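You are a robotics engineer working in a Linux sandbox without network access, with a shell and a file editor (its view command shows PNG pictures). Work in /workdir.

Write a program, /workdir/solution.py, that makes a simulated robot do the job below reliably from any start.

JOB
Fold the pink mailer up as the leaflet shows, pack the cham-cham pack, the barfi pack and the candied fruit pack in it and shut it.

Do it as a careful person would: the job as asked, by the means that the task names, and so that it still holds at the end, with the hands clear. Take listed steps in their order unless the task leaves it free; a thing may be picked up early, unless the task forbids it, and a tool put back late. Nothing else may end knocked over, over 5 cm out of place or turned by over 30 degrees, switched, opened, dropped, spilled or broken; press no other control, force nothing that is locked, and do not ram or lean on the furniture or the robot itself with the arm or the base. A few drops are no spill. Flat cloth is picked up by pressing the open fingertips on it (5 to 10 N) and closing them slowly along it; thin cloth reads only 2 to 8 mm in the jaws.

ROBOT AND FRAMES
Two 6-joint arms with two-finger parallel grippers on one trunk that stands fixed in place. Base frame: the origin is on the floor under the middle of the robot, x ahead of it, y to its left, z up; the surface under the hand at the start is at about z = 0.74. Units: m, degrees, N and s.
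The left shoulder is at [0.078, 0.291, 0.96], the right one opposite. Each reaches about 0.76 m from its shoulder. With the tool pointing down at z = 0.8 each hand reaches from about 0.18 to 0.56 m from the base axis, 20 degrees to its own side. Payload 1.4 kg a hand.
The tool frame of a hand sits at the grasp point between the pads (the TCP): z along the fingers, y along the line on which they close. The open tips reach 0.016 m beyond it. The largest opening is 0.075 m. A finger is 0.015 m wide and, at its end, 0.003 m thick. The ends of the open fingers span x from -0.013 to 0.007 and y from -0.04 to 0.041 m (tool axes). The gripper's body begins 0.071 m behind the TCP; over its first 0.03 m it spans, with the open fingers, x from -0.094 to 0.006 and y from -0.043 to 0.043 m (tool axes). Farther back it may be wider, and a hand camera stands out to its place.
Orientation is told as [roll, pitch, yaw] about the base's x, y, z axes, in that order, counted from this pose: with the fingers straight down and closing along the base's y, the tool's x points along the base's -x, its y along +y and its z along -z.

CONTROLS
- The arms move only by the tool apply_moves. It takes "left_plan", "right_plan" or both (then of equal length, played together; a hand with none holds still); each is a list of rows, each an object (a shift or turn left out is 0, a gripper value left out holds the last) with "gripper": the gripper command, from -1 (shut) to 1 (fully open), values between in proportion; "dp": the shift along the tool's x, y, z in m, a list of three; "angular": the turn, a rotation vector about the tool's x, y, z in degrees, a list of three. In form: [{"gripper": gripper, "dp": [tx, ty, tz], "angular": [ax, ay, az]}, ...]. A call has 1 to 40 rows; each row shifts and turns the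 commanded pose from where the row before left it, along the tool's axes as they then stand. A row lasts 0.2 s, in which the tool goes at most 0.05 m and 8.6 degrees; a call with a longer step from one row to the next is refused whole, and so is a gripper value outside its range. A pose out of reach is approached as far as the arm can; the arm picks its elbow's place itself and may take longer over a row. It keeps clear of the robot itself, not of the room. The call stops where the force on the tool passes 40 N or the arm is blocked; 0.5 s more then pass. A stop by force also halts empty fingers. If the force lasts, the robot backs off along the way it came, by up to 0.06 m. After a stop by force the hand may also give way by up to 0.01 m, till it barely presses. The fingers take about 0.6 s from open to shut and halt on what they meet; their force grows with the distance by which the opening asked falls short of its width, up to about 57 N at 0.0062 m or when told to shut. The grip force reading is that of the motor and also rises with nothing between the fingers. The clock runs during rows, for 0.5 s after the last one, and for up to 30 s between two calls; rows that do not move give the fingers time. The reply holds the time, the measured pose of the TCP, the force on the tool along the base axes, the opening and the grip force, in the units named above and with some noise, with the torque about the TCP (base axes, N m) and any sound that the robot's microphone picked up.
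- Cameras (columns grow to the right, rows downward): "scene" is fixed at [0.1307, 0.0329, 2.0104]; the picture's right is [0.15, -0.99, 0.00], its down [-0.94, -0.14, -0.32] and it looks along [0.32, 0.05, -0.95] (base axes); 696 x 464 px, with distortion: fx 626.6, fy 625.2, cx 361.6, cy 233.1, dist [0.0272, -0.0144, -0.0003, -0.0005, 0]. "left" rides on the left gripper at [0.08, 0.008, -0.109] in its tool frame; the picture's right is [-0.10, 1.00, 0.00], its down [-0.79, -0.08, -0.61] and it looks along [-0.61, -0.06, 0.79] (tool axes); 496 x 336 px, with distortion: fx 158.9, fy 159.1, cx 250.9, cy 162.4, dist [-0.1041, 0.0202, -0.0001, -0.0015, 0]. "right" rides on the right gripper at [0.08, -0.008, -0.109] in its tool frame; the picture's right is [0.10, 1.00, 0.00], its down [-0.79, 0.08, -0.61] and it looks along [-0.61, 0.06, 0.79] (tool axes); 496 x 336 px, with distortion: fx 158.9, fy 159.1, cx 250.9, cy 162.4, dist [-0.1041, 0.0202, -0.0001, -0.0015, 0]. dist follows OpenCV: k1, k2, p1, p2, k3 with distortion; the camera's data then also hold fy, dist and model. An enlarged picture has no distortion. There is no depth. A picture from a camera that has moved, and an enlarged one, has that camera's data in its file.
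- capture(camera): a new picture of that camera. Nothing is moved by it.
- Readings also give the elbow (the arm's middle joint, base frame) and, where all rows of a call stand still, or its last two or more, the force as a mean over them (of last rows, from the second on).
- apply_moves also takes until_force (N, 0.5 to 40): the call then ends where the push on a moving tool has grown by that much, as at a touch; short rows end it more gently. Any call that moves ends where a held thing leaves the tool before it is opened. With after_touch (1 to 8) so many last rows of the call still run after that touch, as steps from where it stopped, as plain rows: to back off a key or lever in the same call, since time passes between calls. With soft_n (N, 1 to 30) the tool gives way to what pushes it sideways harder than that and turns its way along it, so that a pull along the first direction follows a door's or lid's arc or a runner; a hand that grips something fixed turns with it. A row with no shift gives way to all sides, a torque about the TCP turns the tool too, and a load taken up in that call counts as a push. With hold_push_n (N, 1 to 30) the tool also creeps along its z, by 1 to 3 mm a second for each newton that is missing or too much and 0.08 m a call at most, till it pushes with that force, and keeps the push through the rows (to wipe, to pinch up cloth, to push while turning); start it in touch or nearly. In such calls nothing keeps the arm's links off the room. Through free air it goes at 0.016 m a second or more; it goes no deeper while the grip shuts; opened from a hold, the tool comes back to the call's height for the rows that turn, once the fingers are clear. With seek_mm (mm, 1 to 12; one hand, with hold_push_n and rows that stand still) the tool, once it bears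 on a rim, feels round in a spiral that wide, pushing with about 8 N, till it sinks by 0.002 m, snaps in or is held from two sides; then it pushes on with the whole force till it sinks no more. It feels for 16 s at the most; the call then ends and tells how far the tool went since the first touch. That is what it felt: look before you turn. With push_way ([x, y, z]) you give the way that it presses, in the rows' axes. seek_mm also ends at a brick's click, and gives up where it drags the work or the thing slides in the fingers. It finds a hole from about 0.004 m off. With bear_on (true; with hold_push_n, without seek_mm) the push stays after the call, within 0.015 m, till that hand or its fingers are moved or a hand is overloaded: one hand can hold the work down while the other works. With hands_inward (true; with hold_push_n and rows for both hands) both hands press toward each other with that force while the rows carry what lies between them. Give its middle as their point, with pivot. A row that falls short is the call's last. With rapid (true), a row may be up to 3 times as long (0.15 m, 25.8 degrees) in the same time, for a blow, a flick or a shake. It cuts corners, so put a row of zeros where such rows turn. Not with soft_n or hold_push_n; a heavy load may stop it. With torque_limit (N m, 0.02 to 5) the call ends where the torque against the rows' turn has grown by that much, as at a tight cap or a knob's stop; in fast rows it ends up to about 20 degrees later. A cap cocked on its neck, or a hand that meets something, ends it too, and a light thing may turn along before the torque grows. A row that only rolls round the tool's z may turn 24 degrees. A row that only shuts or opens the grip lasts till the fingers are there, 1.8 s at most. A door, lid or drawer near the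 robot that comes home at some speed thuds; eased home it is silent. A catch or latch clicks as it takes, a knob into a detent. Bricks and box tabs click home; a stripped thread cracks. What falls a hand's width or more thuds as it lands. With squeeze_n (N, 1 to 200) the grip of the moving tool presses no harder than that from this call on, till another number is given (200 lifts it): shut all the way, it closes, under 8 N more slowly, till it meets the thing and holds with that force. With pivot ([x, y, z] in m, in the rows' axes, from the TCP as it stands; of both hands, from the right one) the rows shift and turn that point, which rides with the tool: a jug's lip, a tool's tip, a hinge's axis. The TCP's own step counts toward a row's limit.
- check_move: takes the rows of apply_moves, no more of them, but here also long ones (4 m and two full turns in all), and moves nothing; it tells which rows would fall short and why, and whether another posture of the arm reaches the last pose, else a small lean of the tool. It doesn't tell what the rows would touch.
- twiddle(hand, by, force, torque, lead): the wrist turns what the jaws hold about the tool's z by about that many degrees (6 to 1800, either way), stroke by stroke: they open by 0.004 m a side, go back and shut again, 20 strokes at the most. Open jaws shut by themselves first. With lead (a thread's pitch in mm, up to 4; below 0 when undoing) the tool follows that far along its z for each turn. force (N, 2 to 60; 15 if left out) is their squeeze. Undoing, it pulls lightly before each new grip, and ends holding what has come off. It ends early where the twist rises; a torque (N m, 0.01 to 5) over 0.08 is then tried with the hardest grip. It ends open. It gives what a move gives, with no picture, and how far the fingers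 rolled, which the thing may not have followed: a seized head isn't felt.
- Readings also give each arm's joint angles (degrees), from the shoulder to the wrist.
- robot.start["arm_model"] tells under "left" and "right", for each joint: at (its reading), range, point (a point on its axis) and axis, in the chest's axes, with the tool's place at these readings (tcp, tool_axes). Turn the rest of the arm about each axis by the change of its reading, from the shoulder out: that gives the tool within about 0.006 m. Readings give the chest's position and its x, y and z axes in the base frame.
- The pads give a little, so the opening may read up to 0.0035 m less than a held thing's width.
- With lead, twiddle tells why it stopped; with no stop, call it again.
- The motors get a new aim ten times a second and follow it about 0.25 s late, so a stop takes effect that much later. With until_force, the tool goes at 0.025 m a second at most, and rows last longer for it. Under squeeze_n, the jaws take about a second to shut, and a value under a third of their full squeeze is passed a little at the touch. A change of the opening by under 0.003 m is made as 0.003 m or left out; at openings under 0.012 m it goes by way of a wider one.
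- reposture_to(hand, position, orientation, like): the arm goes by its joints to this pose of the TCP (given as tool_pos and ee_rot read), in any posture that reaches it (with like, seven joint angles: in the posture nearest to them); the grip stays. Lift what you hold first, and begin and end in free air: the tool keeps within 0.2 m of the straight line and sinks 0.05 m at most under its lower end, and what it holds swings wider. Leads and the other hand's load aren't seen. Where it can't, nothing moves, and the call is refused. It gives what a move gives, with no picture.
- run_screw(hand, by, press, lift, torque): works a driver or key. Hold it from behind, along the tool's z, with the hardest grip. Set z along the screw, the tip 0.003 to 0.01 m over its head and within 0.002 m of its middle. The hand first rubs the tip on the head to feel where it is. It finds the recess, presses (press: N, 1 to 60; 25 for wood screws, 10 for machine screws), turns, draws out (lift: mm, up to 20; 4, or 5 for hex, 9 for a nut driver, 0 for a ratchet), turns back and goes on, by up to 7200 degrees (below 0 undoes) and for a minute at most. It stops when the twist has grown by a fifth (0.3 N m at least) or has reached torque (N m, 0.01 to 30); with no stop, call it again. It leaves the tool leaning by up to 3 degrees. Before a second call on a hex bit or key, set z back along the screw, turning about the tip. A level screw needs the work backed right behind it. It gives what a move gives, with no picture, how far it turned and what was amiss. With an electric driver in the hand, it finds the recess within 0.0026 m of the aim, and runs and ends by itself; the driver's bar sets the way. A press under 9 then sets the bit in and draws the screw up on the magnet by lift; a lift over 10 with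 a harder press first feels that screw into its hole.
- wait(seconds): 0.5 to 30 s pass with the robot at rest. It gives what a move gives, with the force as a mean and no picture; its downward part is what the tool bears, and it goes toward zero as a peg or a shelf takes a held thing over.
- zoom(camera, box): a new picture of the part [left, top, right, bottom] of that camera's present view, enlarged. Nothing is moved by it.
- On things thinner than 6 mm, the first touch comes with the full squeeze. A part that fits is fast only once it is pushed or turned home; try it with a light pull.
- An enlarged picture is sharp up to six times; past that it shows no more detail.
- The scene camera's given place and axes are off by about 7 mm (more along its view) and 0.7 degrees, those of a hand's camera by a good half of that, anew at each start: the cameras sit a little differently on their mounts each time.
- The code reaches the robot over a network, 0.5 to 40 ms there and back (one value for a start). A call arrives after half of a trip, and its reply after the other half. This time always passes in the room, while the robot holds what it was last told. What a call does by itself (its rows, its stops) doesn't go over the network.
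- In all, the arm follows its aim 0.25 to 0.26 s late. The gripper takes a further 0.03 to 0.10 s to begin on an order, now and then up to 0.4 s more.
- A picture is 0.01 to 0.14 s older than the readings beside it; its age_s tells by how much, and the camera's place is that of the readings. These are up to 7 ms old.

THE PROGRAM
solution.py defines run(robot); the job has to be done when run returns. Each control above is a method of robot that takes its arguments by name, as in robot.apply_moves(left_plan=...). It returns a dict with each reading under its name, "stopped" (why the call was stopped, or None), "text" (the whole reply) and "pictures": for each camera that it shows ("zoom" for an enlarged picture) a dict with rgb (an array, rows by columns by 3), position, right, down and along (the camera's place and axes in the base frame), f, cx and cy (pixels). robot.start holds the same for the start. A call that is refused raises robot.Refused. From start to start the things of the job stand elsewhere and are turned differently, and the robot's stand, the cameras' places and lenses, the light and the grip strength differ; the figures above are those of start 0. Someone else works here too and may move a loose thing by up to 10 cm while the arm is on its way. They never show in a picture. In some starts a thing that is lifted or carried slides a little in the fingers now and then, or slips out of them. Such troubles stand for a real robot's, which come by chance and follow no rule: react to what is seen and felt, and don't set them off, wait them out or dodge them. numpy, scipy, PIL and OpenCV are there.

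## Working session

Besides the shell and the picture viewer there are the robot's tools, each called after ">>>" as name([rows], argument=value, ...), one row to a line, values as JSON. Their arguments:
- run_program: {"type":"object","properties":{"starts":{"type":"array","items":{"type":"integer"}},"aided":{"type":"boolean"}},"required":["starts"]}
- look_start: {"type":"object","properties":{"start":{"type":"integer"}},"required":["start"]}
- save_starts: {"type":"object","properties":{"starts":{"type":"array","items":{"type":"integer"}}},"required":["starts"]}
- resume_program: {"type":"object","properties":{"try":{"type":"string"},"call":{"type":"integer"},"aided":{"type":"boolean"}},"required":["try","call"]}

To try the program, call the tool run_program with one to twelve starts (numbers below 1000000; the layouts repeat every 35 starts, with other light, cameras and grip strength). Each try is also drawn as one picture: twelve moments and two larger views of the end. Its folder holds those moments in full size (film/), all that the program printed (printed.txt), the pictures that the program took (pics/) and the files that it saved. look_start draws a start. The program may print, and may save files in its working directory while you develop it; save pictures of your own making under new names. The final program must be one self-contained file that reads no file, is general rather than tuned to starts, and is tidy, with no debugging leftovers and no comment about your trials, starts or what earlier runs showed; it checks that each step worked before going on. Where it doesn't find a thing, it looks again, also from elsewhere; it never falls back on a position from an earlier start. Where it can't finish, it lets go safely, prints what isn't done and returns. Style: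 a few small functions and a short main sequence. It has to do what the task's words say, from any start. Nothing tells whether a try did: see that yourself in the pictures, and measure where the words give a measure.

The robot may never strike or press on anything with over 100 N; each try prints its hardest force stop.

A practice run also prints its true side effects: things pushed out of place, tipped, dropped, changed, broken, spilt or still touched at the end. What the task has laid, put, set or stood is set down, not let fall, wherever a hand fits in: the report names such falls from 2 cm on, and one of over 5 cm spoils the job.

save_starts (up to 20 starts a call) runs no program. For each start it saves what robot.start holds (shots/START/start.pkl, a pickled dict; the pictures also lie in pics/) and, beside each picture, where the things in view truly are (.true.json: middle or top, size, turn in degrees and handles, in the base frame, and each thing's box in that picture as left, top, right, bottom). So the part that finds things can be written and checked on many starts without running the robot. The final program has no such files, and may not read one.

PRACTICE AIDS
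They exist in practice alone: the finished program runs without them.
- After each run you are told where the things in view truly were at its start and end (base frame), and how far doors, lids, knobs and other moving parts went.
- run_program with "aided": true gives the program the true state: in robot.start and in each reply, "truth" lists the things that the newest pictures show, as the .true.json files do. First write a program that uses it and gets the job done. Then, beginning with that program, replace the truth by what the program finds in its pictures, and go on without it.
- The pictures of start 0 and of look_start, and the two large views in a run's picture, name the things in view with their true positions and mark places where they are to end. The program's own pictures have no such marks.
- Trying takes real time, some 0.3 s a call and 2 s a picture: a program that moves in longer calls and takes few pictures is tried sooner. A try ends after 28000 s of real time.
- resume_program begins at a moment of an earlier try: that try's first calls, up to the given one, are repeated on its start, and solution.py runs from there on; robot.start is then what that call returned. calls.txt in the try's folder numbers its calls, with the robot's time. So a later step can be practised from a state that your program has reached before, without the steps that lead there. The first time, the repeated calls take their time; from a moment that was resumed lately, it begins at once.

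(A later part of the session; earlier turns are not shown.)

```bash
cd /workdir; sed -n '/CHECKPOINT fold_right_side/,$p' runs/076_start22/log.txt | sed -E 's/ cham.*//' | cut -c1-200 | head -60
```

```text
CHECKPOINT fold_right_side call 186 t 422.9 cpu20
TRY raise_back
#187 t428 raise_back:1472 l[-86 74 68] e[-1 -2 -2] r0 w36.0 | [392 1 y-90] F85 rfe92 rbe98 lfe92 lbe97
#188 t429 take_card:986 l[-85 75 28] e[0 -1 -2] r0 w36.0 | [392 1 y-90] F85 rfe92 rbe98 lfe92 lbe97
#189 t431 take_card:987 l[-85 74 26] e[0 -3 -4] r1 w2.0 | [391 2 y-91] F85 rfe92 rbe98 lfe92 lbe90
#190 t434 raise_back:1475 l[-85 50 36] e[-2 -4 -2] r1 w2.0 | [387 3 y-91] F85 B44 rfe92 rbe98 lfe92 lbe90
#191 t438 raise_back:1477 r[84 45 89] e[-1 -3 -1] r0 w36.0 | [387 3 y-91] F85 B44 rfe92 rbe98 lfe92 lbe91
#192 t440 take_card:986 r[87 53 45] e[2 -2 -1] r0 w36.0 | [386 3 y-91] F85 B44 rfe92 rbe98 lfe92 lbe91
#193 t441 take_card:987 r[87 53 44] e[2 -1 -2] r0 w2.0 | [386 3 y-91] F85 B44 rfe92 rbe90 lfe92 lbe91
#194 t443 raise_back:1479 l[-88 52 36] e[-4 -5 -3] r1 w2.0 r[86 54 44] e[0 -4 -2] r1 w2.0 | [396 1 y-90] F85 B44 rfe92 rbe91 lfe92 lbe90
#195 t444 raise_back:1481 l[-86 56 37] e[-2 -1 -1] r0 w36.0 r[86 54 44] e[0 -4 -2] r1 w2.0 | [396 1 y-90] F85 B44 rfe92 rbe90 lfe92 lbe90
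#196 t445 raise_back:1482 l[-81 30 68] e[3 1 2] r1 w36.0 | [396 1 y-90] F85 B44 rfe92 rbe90 lfe92 lbe90
#197 t447 raise_back:1483 l[-139 -3 118] e[0 4 3] r1 w36.0 | [396 1 y-90] F85 B44 rfe92 rbe90 lfe92 lbe90
#198 t450 raise_back:1484 r[86 23 33] e[-1 -4 1] r1 w2.0 | [397 2 y-90] F85 B87 rfe92 rbe90 lfe92 lbe90
#199 t452 raise_back:1487 l[-85 -27 57] e[-1 -3 -2] r1 w36.0 | [397 2 y-90] F84 B87 rfe92 rbe90 lfe92 lbe90
#200 t453 take_card:986 l[-86 12 16] e[-2 -1 -2] r0 w36.0 | [397 2 y-90] F84 B87 rfe92 rbe90 lfe92 lbe90
#201 t455 take_card:987 l[-87 13 17] e[-2 0 -1] r0 w2.0 | [397 1 y-90] F84 B87 rfe92 rbe90 lfe90 lbe90
#202 t456 raise_back:1489 r[85 25 33] e[-1 -3 1] r0 w24.9 | [397 1 y-91] F84 B87 rfe92 rbe90 lfe90 lbe90
#203 t458 raise_back:1490 r[83 -11 67] e[-3 -1 2] r1 w24.9 | [397 1 y-91] F84 B87 rfe92 rbe90 lfe90 lbe90
#204 t460 look:899 r[215 -32 190] e[1 -2 0] r0 w0.0 | [397 0 y-91] F84 B87 rfe92 rbe90 lfe90 lbe90
LOOK #205 agreed 0.96 [399 -1 y-91] moved [ 2.  -1.5 -0.6] err [0.8 1.9 0. ] B88/87 cpu0.2 
TRY roll_side 1 [411 86 y-180]
#206 t463 roll_side:1517 r[214 -10 89] e[0 -2 1] r1 w0.0 | [397 0 y-91] F84 B87 rfe92 rbe90 lfe90 lbe90
#207 t464 roll_side:1518 l[-92 21 22] e[1 3 4] r1 w2.0 r[219 -39 36] e[0 -2 -2] r0 w0.0 | [402 -6 y-84] t4 F84 B62 rfe92 rbe90 lfe77 lbe83 lo4
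#208 t466 roll_side:1519 r[209 -38 6] e[13 0 -6] r3 w0.0 | [405 -1 y-84] t4 F84 B62 rfe92 rbe90 ro-1 lfe78 lbe83 lo4
#209 t467 roll_side:1520 l[-84 17 20] e[-4 7 2] r3 w2.0 r[205 -39 16] e[-1 -8 -2] r1 w0.0 | [406 5 y-87] F83 B63 rfe92 rbe90 ro8 rt5 ri5 lfe88 lbe89 lo1
#210 t470 roll_side:1521 r[92 -18 105] e[-4 -2 1] r1 w0.0 | [402 7 y-89] F83 B63 rfe92 rbe90 ro82 rt14 ri6 lfe91 lbe91 lo1
#211 t473 roll_side:1522 r[80 -9 90] e[-13 -3 5] r3 w53.9 | [397 10 y-92] F83 B63 rfe99 rbe95 ro91 rt39 ri11 lfe95 lbe93 lo1
#212 t475 roll_side:1524 r[78 -9 56] e[-6 -3 1] r1 w64.4 | [397 10 y-92] F83 B63 rfe92 rbe96 ro91 rt66 ri34 lfe95 lbe93 lo1
  STOP 213 stopped in row 13 (right hand): the held thing left the tool; the commanded pose is now the measured one
#213 t479 roll_side:1529 r[79 -6 24] e[-11 4 8] r3 w23.5 | [399 5 y-91] F83 B63 rfe89 rbe89 ro89 rt55 ri106 lfe92 lbe92 lo1
#214 t480 roll_side:1531 r[80 -5 24] e[-7 3 2] r2 w23.2 | [397 0 y-91] F83 B63 rfe89 rbe89 ro89 rt54 ri108 lfe92 lbe91 lo1
#215 t482 roll_side:1532 r[86 -6 23] e[-1 3 1] r0 w8.1 | [397 0 y-91] F83 B63 rfe90 rbe90 ro90 rt55 ri124 lfe92 lbe91 lo1
#216 t483 stroke_down:1544 r[82 -5 25] e[-3 5 2] r1 w19.4 | [398 -2 y-90] F83 B63 rfe90 rbe89 ro90 rt43 ri121 lfe90 lbe90 lo1
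#217 t484 stroke_down:1545 r[81 -6 25] e[-3 4 1] r1 w19.4 | [398 -2 y-90] F83 B63 rfe90 rbe89 ro90 rt43 ri121 lfe90 lbe90
#218 t486 stroke_down:1546 r[81 -6 25] e[-4 4 1] r1 w20.3 | [398 -2 y-90] t1 F83 B63 rfe90 rbe89 ro90 rt43 ri120 lfe90 lbe90
#219 t489 stroke_down:1547 r[80 -5 18] e[-5 5 11] r2 w21.7 | [398 -2 y-90] F83 B63 rfe90 rbe89 ro90 rt44 ri120 lfe90 lbe90
#220 t490 stroke_down:1544 r[80 -4 18] e[-5 6 11] r2 w21.7 | [398 -2 y-90] F83 B63 rfe90 rbe89 ro90 rt44 ri120 lfe90 lbe90
#221 t492 stroke_down:1545 r[79 -4 24] e[-3 5 -1] r1 w22.6 | [397 -4 y-91] t1 F83 B63 rfe90 rbe89 ro90 rt43 ri120 lfe90 lbe91 lo1
#222 t494 stroke_down:1546 r[79 -4 24] e[-3 5 -1] r1 w22.6 | [397 -4 y-91] t1 F83 B63 rfe90 rbe89 ro90 rt43 ri120 lfe90 lbe91 lo1
#223 t497 stroke_down:1547 r[80 -4 16] e[-3 3 9] r1 w22.6 | [396 -4 y-91] F83 B63 rfe90 rbe89 ro90 rt44 ri120 lfe90 lbe90 lo1
#224 t498 stroke_down:1544 r[80 -4 16] e[-3 3 9] r1 w22.6 | [396 -4 y-91] F83 B63 rfe90 rbe89 ro90 rt44 ri120 lfe90 lbe90 lo1
#225 t500 stroke_down:1545 r[77 -4 22] e[-3 2 -2] r1 w23.2 | [396 -6 y-91] t2 F83 B63 rfe90 rbe89 ro90 rt43 ri120 lfe91 lbe91 lo1
#226 t501 stroke_down:1546 r[77 -4 22] e[-3 3 -2] r1 w23.2 | [396 -6 y-91] t2 F83 B63 rfe90 rbe89 ro90 rt43 ri120 lfe91 lbe91 lo1
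#227 t505 stroke_down:1547 r[78 -5 9] e[-2 1 2] r1 w24.4 | [395 -6 y-91] F83 B63 rfe90 rbe89 ro90 rt43 ri120 lfe90 lbe89 lo1
#228 t506 stroke_down:1544 r[78 -5 9] e[-3 1 2] r1 w24.4 | [395 -6 y-91] F83 B63 rfe90 rbe89 ro90 rt43 ri120 lfe90 lbe89 lo1
#229 t507 stroke_down:1545 r[77 -4 22] e[-1 0 -2] r1 w24.9 | [395 -9 y-93] t4 F83 B64 rfe90 rbe89 ro90 rt43 ri119 lfe94 lbe93 lo2 lt1
#230 t509 stroke_down:1546 r[77 -4 22] e[-1 0 -2] r1 w24.9 | [395 -9 y-93] t4 F83 B65 rfe90 rbe89 ro90 rt43 ri119 lfe94 lbe93 lo2 lt1
#231 t512 stroke_down:1547 r[77 -4 9] e[-2 -3 2] r1 w24.9 | [392 -7 y-92] F83 B65 rfe90 rbe89 ro90 rt43 ri120 lfe91 lbe90 lo1 lt1
#232 t514 stroke_down:1544 r[78 -4 9] e[-2 -2 2] r1 w24.9 | [392 -7 y-92] F83 B65 rfe90 rbe89 ro90 rt42 ri120 lfe91 lbe90 lo1 lt1
#233 t514 stroke_down:1545 r[77 -5 20] e[-1 -2 -4] r1 w25.2 | [394 -9 y-93] t3 F83 B65 rfe90 rbe89 ro90 rt42 ri120 lfe94 lbe93 lo2 lt1
#234 t516 stroke_down:1546 r[77 -4 21] e[0 -2 -3] r1 w25.5 | [394 -9 y-93] t3 F83 B65 rfe90 rbe89 ro90 rt42 ri120 lfe94 lbe93 lo2 lt1
#235 t520 stroke_down:1547 r[78 -5 9] e[-2 -2 2] r1 w25.5 | [393 -7 y-92] F83 B65 rfe90 rbe89 ro90 rt42 ri119 lfe90 lbe90 lo1 lt1
#236 t521 stroke_down:1544 r[78 -5 9] e[-2 -2 2] r1 w25.5 | [393 -7 y-92] F83 B65 rfe90 rbe89 ro90 rt42 ri120 lfe90 lbe90 lo1 lt1
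#237 t522 stroke_down:1545 r[77 -4 21] e[-1 -2 -4] r1 w26.4 | [393 -9 y-93] t3 F83 B65 rfe90 rbe89 ro90 rt42 ri119 lfe93 lbe92 lo2 lt1
#238 t524 stroke_down:1546 r[77 -5 21] e[-1 -2 -4] r1 w26.4 | [394 -9 y-93] t3 F83 B65 rfe90 rbe89 ro90 rt42 ri119 lfe94 lbe92 lo2 lt1
#239 t527 stroke_down:1547 r[78 -4 9] e[-2 -2 1] r1 w26.1 | [392 -7 y-92] F83 B65 rfe90 rbe89 ro90 rt42 ri119 lfe90 lbe90 lo1 lt1
#240 t528 stroke_down:1544 r[78 -4 9] e[-2 -2 1] r1 w26.1 | [392 -7 y-92] F83 B65 rfe90 rbe89 ro90 rt42 ri119 lfe90 lbe90 lo1 lt1
#241 t529 stroke_down:1545 r[77 -5 20] e[-1 -3 -4] r1 w26.4 | [394 -9 y-93] t3 F83 B65 rfe90 rbe89 ro90 rt41 ri119 lfe93 lbe92 lo2 lt1
#242 t531 stroke_down:1546 r[77 -5 20] e[-1 -3 -4] r1 w26.4 | [394 -9 y-93] t3 F83 B66 rfe90 rbe89 ro90 rt41 ri119 lfe93 lbe92 lo1 lt1
```

```bash
cd /workdir && wc -l src/*.py
```

```text
  402 src/a_core.py
  137 src/b_model.py
  152 src/c_sight.py
  132 src/d_calib.py
  185 src/e_work.py
  241 src/f_packs.py
  361 src/g_fold.py
  148 src/h_lid.py
 1758 total
```

```bash
cd /workdir && cat src/g_fold.py
```

```text
# ---------------------------------------------------------------- moving the mailer

def itinerary(work, frame):
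    """Poses by which the flat blank gets from a pose to its first place: to where it has room to turn, round, and on."""
    turn = wrap(angle_of(work.front_site) - angle_of(frame))
    if abs(turn) <= 25:
        return [frame, work.front_site]
    turned = [rot((angle_of(frame) + share * turn) * Z) for share in np.linspace(0, 1, int(abs(turn) / 56) + 2)]
    return [frame] + [pose(work.turning_centre - r @ BLANK_CENTRE, r) for r in turned] + [work.front_site]


def finger_spots(hand, frames):
    """Points of the blank on a hand's side, well inside its outline, the farthest from its centre first."""
    inner = clearance(~footprint(flat(frames[0]), 5)) > 22
    outward = hand.side * blend(frames[0], frames[-1], 0.5)[1, :3]
    spots = [BLANK_CENTRE + CARD * Z + radius * outward for radius in range(140, 55, -10)]
    return [spot for spot in spots if inner[cell_of(place(frames[0], spot))]]


def drag(work):
    """Slide the flat blank a stage toward its first place under two fingertips."""
    stages = itinerary(work, work.box.frame)[:3]
    frames = [blend(a, b, share) for a, b in zip(stages, stages[1:]) if max(gap(a, b)) > 4 for share in np.linspace(0, 1, 7)[1:]]
    frames = [stages[0]] + frames
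    paths = {}
    for hand in work.rig.hands:
        for spot in finger_spots(hand, frames):
            paths[hand] = paths.get(hand) or leaning_in(hand, [place(frame, spot) for frame in frames])
        if not paths.get(hand):
            raise Failed("the mailer lies out of reach")
    slide(work, paths, force=6)
    work.box = Box(frames[-1], work.box.angles)


def carry(work, goal):
    """Slide the mailer to a place by its upright front wall, turning it where it is nearer to the robot."""
    rig, hand = work.rig, work.rig.right
    point, halfway = work.box.local([35, -93, CARD / 2], "front"), blend(work.box.frame, goal, 0.5)
    halfway[0, 3] = min(work.box.frame[0, 3], goal[0, 3])
    start, *path = (lean(frame, point, 1, 10, 4, X) for frame in (work.box.frame, halfway, goal))
    rig.travel({hand: [over(start, 110), raised(start, 40)]}, grip={hand: 36})
    take_card(rig, {hand: start})
    rig.move({hand: path}, step=10, rest=1)
    work.box = Box(goal, work.box.angles)
    rig.grip({hand: 30}, rest=2)
    rig.back_off([hand], up=60)


def bring(work, site):
    """Have the mailer stand at a place, give or take a little."""
    for _ in range(20):
        distance, angle = gap(work.box.frame, site)
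        if distance < 16 and angle < 7:
            return
        work.perform({}, *((drag,) if work.box.angles["front"] < 60 else (carry, site)))
    raise Failed("the mailer could not be moved into place")


# ---------------------------------------------------------------- walls and ears

def pry(work, hand, edge, outward, camera, back, weight, roll, squeeze, shove):
    """Lift a flat panel by its cut edge: one fingertip stands on the card, the other pad grips the edge, the hand rolls."""
    rig, box = work.rig, work.box
    outward, camera = box.way(outward), box.way(camera)
    axis = np.cross(outward, Z)
    foot = box.at([*edge, CARD]) - 67 * outward
    fingers = -Z - slope(back) * axis * np.sign(axis @ camera)
    stance = raised(turn_about(foot, -3.5 * axis) @ aim(foot + 37.5 * outward, fingers, camera), 6 * np.sin(np.radians(back)))

    def standing(target, toe, push=0):
        torque = np.cross(foot - target[:3, 3], (toe - weight) * Z)
        return target, np.r_[-(weight + toe) * Z - push * outward, torque / 1000]

    rig.travel({hand: [over(stance), raised(stance, 25)]}, grip={hand: 75})
    rig.move({hand: [stance, standing(stance, 4)]}, step=8)
    stance = pose(-4 * outward) @ stance
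    rig.move({hand: standing(stance, 4)}, grip={hand: 0}, rest=4, squeeze_n=squeeze)
    rolled = [pose(-a * a / 300 * outward) @ turn_about(foot, a * axis) @ stance for a in np.linspace(3, roll, 7)]
    rolled = [target for target in rolled if hand.joints_for(target, hand.goal)[1] < 1] or rolled[:1]
    rig.move({hand: [standing(stance, 4, shove)] + [standing(target, -3, shove) for target in rolled]}, step=5)
    rig.move({hand: [rolled[-1], raised(rolled[-1], 4)]}, grip={hand: 75}, squeeze_n=200)
    rig.move({hand: raised(turn_about(foot, -roll * axis) @ rolled[-1], 70)})


def push_over(work, s, name, edge, stance, holder, weight, push, step):
    """While one hand holds the card down, a fingertip goes under a lifted panel and lays it far over till it is creased."""
    rig, box = work.rig, work.box
    hand, other = hand_on(rig, s)
    outward = np.cross(Z, PANELS[name][2])

    def on_panel(point, angle):
        return by_pad(stance(np.r_[point[:2], max(point[2], 1.75)], angle), box.way(outward), 26)

    def swing(angles, push=0.0, seat=0.0):
        path = []
        for angle in angles:
            bent = box.bent({name: angle})
            force = bent.way(push * Z - seat * np.clip((60 - angle) / 30, 0, 1) * outward, name)
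            path.append((on_panel(bent.local([*edge, 0] - 10 * outward, name), angle), force))
        return {hand: path, other: [(holder, -weight * Z - force * [1, 1, 0]) for _, force in path]}

    rim, angle = box.local([*edge, 0], name), box.angles[name]
    outside, under = (on_panel(rim + reach * outward - 12 * Z, angle) for reach in (10, -6))
    rig.travel({hand: [over(outside), raised(outside, 35)], other: [over(holder), raised(holder, 25)]}, grip={hand: 26, other: 0})
    rig.move({other: [holder, (holder, -weight * Z)]}, step=8)
    rig.move({hand: [outside, (under, box.way(-2.2 * outward))]}, step=8)
    rig.move(swing(np.linspace(angle + 4, 157, 12), push, 2), step=step)
    rig.robot.wait(seconds=8)
    rig.move(swing([140, 120, 100, 81]), step=12)
    rig.back_off(rig.hands, up=85)


def pry_front(work):
    roll, back, shove = (27, 12, 6) if work.box.angles["front"] < 5 else (35, 15, 5)
    pry(work, work.rig.right, (45, -109.3), -Y, X, back, 22, roll, 14, shove)


def push_front(work):
    frame = work.box.frame
    push_over(work, 1, "front", (18, -109.3), lambda point, a: lean(frame, point, 1, 33, np.interp(a, [30, 100], [27, 10]), X),
              lowest(lean(frame, [-30, 16, CARD], -1, 32, -8)), weight=16, push=3.5, step=6)


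def fold_front(work):
    """Raise the front wall."""
    work.look()
    pried = 0
    for _ in range(8):
        if work.box.angles["front"] > 68:
            return
        if pried == 0 or gap(work.box.frame, work.front_site)[0] > 40:
            bring(work, work.front_site)
        if work.box.angles["front"] < 13 or pried < 2:
            pried += work.perform({"front": min(work.box.angles["front"] + 9, 20)}, pry_front)
        else:
            work.perform({"front": 84}, push_front)
    raise Failed("the front wall does not stay up")


def push_back_ear(work, s):
    frame = work.box.frame
    push_over(work, s, ("back ear", s), (s * 133.5, 74), lambda point, a: lean(frame, point, s, np.clip(60 - a / 2, 12, 36), 5),
              lowest(lean(frame, [-s * 35, 80, CARD], -s, 22, 5)), weight=10, push=1.5, step=8)


def turn_front_ear(work, s):
    """Grip an ear of the upright front wall and swing it far in."""
    rig, box, name = work.rig, work.box, ("front ear", s)
    hand, other = hand_on(rig, s)

    def on_ear(angle):
        return box.bent({name: angle, "front": (box.angles["front"] + 92) / 2}).panel(name) @ aim([s * 119, -76, 1.5], Y, -s * X)

    start, holder = box.angles[name], lowest(lean(box.frame, [-s * 130, 10, CARD], -s, 15, 0))
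    while start < box.angles[name] + 24 and hand.posture_for(over(on_ear(start), 110)) is None:
        start += 4
    rig.travel({hand: [over(on_ear(start), 110), raised(on_ear(start), 45)], other: [over(holder), raised(holder, 25)]},
               grip={hand: 40 + start - box.angles[name], other: 0})
    rig.move({other: [holder, (holder, -10 * Z)]}, step=8)
    take_card(rig, {hand: on_ear(start)})
    rig.move({hand: [on_ear(angle) for angle in np.linspace(start, 160, 9)]}, step=8, rest=1)
    rig.robot.wait(seconds=8)
    rig.move({hand: [on_ear(angle) for angle in (140, 120, 97)]}, step=12)
    rig.grip({hand: 25}, rest=2)
    rig.back_off(rig.hands, up=80)


def fold_ear(work, name):
    """Crease an ear so that it stays turned in."""
    kind, s = name
    for _ in range(4):
        if np.greater(gap(work.box.frame, work.ear_site), (22, 8)).any():
            bring(work, work.ear_site)
        if kind == "back ear" and work.box.angles[name] < 20:
            work.perform({name: 10}, pry, hand_on(work.rig, s)[0], (s * 133.5, 74), s * X, -Y, 10, 19, 26, 12, 2)
        work.perform({name: 94}, push_back_ear if kind == "back ear" else turn_front_ear, s)
        if work.box.angles[name] > 70:
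            return
    raise Failed(f"a {kind} does not stay turned in")


def fold_ears(work):
    """Crease all four ears."""
    work.box = work.box.bent({("front ear", 1): 8, ("front ear", -1): 8})
    for name in (("back ear", 1), ("back ear", -1), ("front ear", 1), ("front ear", -1)):
        fold_ear(work, name)


def on_back_ear(box, s, angle, pitch, along, out):
    """Fingertip pose on a back ear with the back wall at an angle."""
    return lean(box.frame, box.bent({"back": angle}).local([s * 85, 51.5 + along, out + 1.5], "back"), s, 0, pitch)


def raising(box, target, moment, weight=5):
    """Station that turns the back wall with a moment (N mm) while it presses its crease onto the table."""
    force = -weight * Z
    torque = (np.cross(box.at([0, 51.5, 1.5]) - target[:3, 3], force) @ box.way(X) + moment) * box.way(X)
    return target, np.r_[force, torque / 1000]


def on_side(frame, s):
    """Fingertip pose that holds both ears of a side, or its finished wall."""
    return lean(frame, [s * 85, 10, 18], s, 0, 42)


def raise_back(work):
    """Raise the back wall by its ears, hand over hand, and shift the mailer to its next place on the way.

    The left hand ends holding both left ears, with the wall a little short of square so that the sides' tops clear it.
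    """
    rig, box, there = work.rig, work.box, Box(work.tray_site, work.box.angles)
    left, right = rig.hands
    start, half = box.angles["back"], max(box.angles["back"], 45)

    def first(box, angle):
        return on_back_ear(box, -1, angle, angle, 24, 28)

    def second(box, angle):
        return on_back_ear(box, 1, angle, angle - 37, 30, 33)

    rig.travel({left: [over(first(box, start), 110), first(box, start) @ pose(-40 * Z)]}, grip={left: 36})
    take_card(rig, {left: first(box, start)})
    turns = ((10, 250), (20, 350), (30, 250), (half, 180))
    rig.move({left: [raising(box, first(box, angle), moment) for angle, moment in turns if angle >= start]}, step=7, rest=1)
    ear = second(box.following(left), half)
    rig.travel({right: [over(ear @ pose(-45 * Z), 120), ear @ pose(-45 * Z)]}, grip={right: 36})
    take_card(rig, {right: ear})
    rig.move({left: raising(there, first(there, half), 90, 2), right: raising(there, second(there, half), 90, 2)}, step=6, rest=2)
    work.box = there
    rig.move({left: first(there, half), right: raising(there, second(there, half), 170)}, grip={left: 36}, rest=1)
    rig.back_off([left], 40)
    rig.travel({left: lean(there.frame, [-140, -15, 115], -1, 10, 35)})
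    rig.move({right: [raising(there, second(there, angle), 170) for angle in np.linspace(half, 88, 6)]}, step=7, rest=1)
    work.box = there.bent({"back": 88}).following(right)
    ears = on_side(work.box.frame, -1)
    rig.travel({left: ears @ pose(-55 * Z)}, grip={left: 36})
    take_card(rig, {left: ears})
    rig.move({right: right.tips(right.goal)}, grip={right: 25}, rest=2)
    rig.back_off([right], 50)


def roll_side(work, s, hold):
    """Lift a side from the table, roll it over the ears and press its tab home, while the other hand holds the far side."""
    rig, box = work.rig, work.box
    hand, other = hand_on(rig, s)
    clicks = rig.clicks

    def at(point, out=0, force=(0, 0), opening=0):
        target = lean(box.frame, [s * point[0], -6, point[1]], s, out, 33) @ pose(5 * X)
        target = target @ pose(np.sign(target[:3, 1] @ box.way(s * X)) * opening / 2 * Y)
        return target, box.way([s * force[0], 0, force[1]]), opening

    def lifting(angle, push):
        bend = max(angle, 67)
        point = polar(polar(polar((88.3, 1.5), 122, angle), -17, bend), 5, bend - 90)
        force = polar(polar((0, 0), push, angle + 90), -np.interp(angle, [20, 60], [2.5, 0]), angle)
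        return at(point, np.interp(angle, [60, 95], [32, 22]), force)

    def topping(angle, push, opening, out):
        return at(polar(polar((86.5, 60), 45, angle), 3.5, angle - 90), out, polar((0, 0), push, angle + 90), opening)

    def tucking(angle, push, out):
        point = polar(polar((82, 59.5), 42, angle), 1.5, angle - 90)
        return at(point, out, polar((0, 0), push, angle + 90), np.interp(angle, [190, 220], [101, 96]) - point[0])

    rig.travel({hand: at((215, 90), 32)[0]}, grip={hand: 0})
    rig.move({other: turn_about(box.at([-s * 88, 0, 0]), box.way(-s * 8 * Y)) @ hold, hand: at((228, 40), 32)}, step=15, rest=1)
    rig.move({hand: [at((222, 16), 32), at((200, 14), 32)]}, step=12)
    rig.move({other: (hold, -5 * Z), hand: lifting(17, 1.5)}, step=8)
    rig.move({hand: [lifting(*a) for a in ((25, 2), (35, 1.5), (50, 1.2), (65, 1.2), (80, 1.2), (92, 1.2))]}, step=12)
    rig.move({hand: [topping(*a) for a in ((100, 3, 0, 20), (115, 4.5, 0, 18), (135, 3, 0, 15), (135, 3, 54, 15))]}, step=6)
    for opening in (64, 70, 75):
        rig.move({hand: [topping(*a) for a in ((150, 2.5, opening - 4, 12), (165, 2.5, opening, 10), (180, 2.5, opening, 10))]}, step=6)
        if (hand.tips() - hand.tips(hand.goal))[2, 3] < 6:
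            break
    else:
        raise Failed("the jaws do not come down astride the side")
    rig.move({hand: [tucking(*a) for a in ((190, 3, 10), (205, 3, 10), (220, 2.5, 8), (235, 2.5, 6), (250, 2.5, 3),
                                           (258, 2.5, 0))]}, step=5, rest=1)
    rig.move({hand: at((86, 25))[0]}, rest=1)
    rig.grip({hand: 0}, rest=4)
    if not 7 < hand.width < 12:
        raise Failed("the side is not rolled over its ears")
    for squeeze in (6, 5, 4, 8, 3, 6, 4):
        if rig.clicks == clicks:
            stroke_down(rig, hand, at((86, 27))[0], at((86, 10))[0], squeeze)
    rig.grip({hand: 22}, rest=2, squeeze_n=200)
    rig.back_off([hand], 72)


def stroke_down(rig, hand, high, low, squeeze):
    """Squeeze a rolled side lightly, which holds its tab over the slot, and stroke it down."""
    rig.grip({hand: 18}, rest=2)
    rig.move({hand: high}, rest=1)
    rig.grip({hand: 0}, rest=5, squeeze_n=squeeze)
    rig.move({hand: [(high, -6 * Z), (low, -10 * Z), (low, -10 * Z), low]}, step=3)


def lock_side(work, s):
    """Roll a side till its tab clicks home; only then does the other hand let go of the far side."""
    rig, clicks = work.rig, work.rig.clicks
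    hand, other = hand_on(rig, s)
    hold = other.tips(other.goal)
    for _ in range(3):
        work.attempt(roll_side, s, hold, hands=[hand])
        if rig.clicks > clicks:
            break
        rig.move({other: hold})
        work.look({("outer", s): 20, ("top", s): 10}, [hand])
    rig.move({other: hold}, grip={other: 30}, rest=2)
    rig.back_off([other], 72, 20)
    work.box = work.box.bent(rolled(s))
    work.look({"back": 90, ("outer", s): 90})
    if min(work.box.angles["back"], work.box.angles["outer", s]) < 75:
        raise Failed("a side does not stay rolled")
    press_top(work, s)


def press_top(work, s):
    """Press a rolled side fully home with the fingertips' edge across its top."""
    rig, hand = work.rig, hand_on(work.rig, s)[0]
    top = lean(work.box.frame, [s * 83, -8, 62], s, -3, 10, s * X)
    rig.travel({hand: [over(top, 120), raised(top, 18)]}, grip={hand: 0})
    rig.move({hand: [top, (top, -13 * Z)]}, step=6, rest=3)
    rig.back_off([hand], up=45)


def rolled(s):
    return {(name, s): 90 for name in ("outer", "top", "inner", "front ear", "back ear")}


TRAY = {"front": 90, "back": 90} | rolled(1) | rolled(-1)


def fold_right_side(work):
    """Raise the back wall and roll the right side, which locks it."""
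    rig = work.rig
    for _ in range(3):
        if work.attempt(raise_back):
            work.look({"back": 88}, [rig.right])
            if work.box.angles["back"] > 75:
                break
            release(rig)
        work.look({"back": 45})
    else:
        raise Failed("the back wall could not be held up")
    lock_side(work, 1)


def fold_left_side(work):
    """Hold the finished right side and roll the left one."""
    rig = work.rig
    wall = on_side(work.box.frame, 1)
    rig.travel({rig.right: [over(wall @ pose(-72 * Z), 110), wall @ pose(-72 * Z)]}, grip={rig.right: 36})
    rig.move({rig.right: wall}, step=12)
    rig.grip({rig.right: 0})
    lock_side(work, -1)
    work.box = work.box.bent(TRAY)
    work.look()
```

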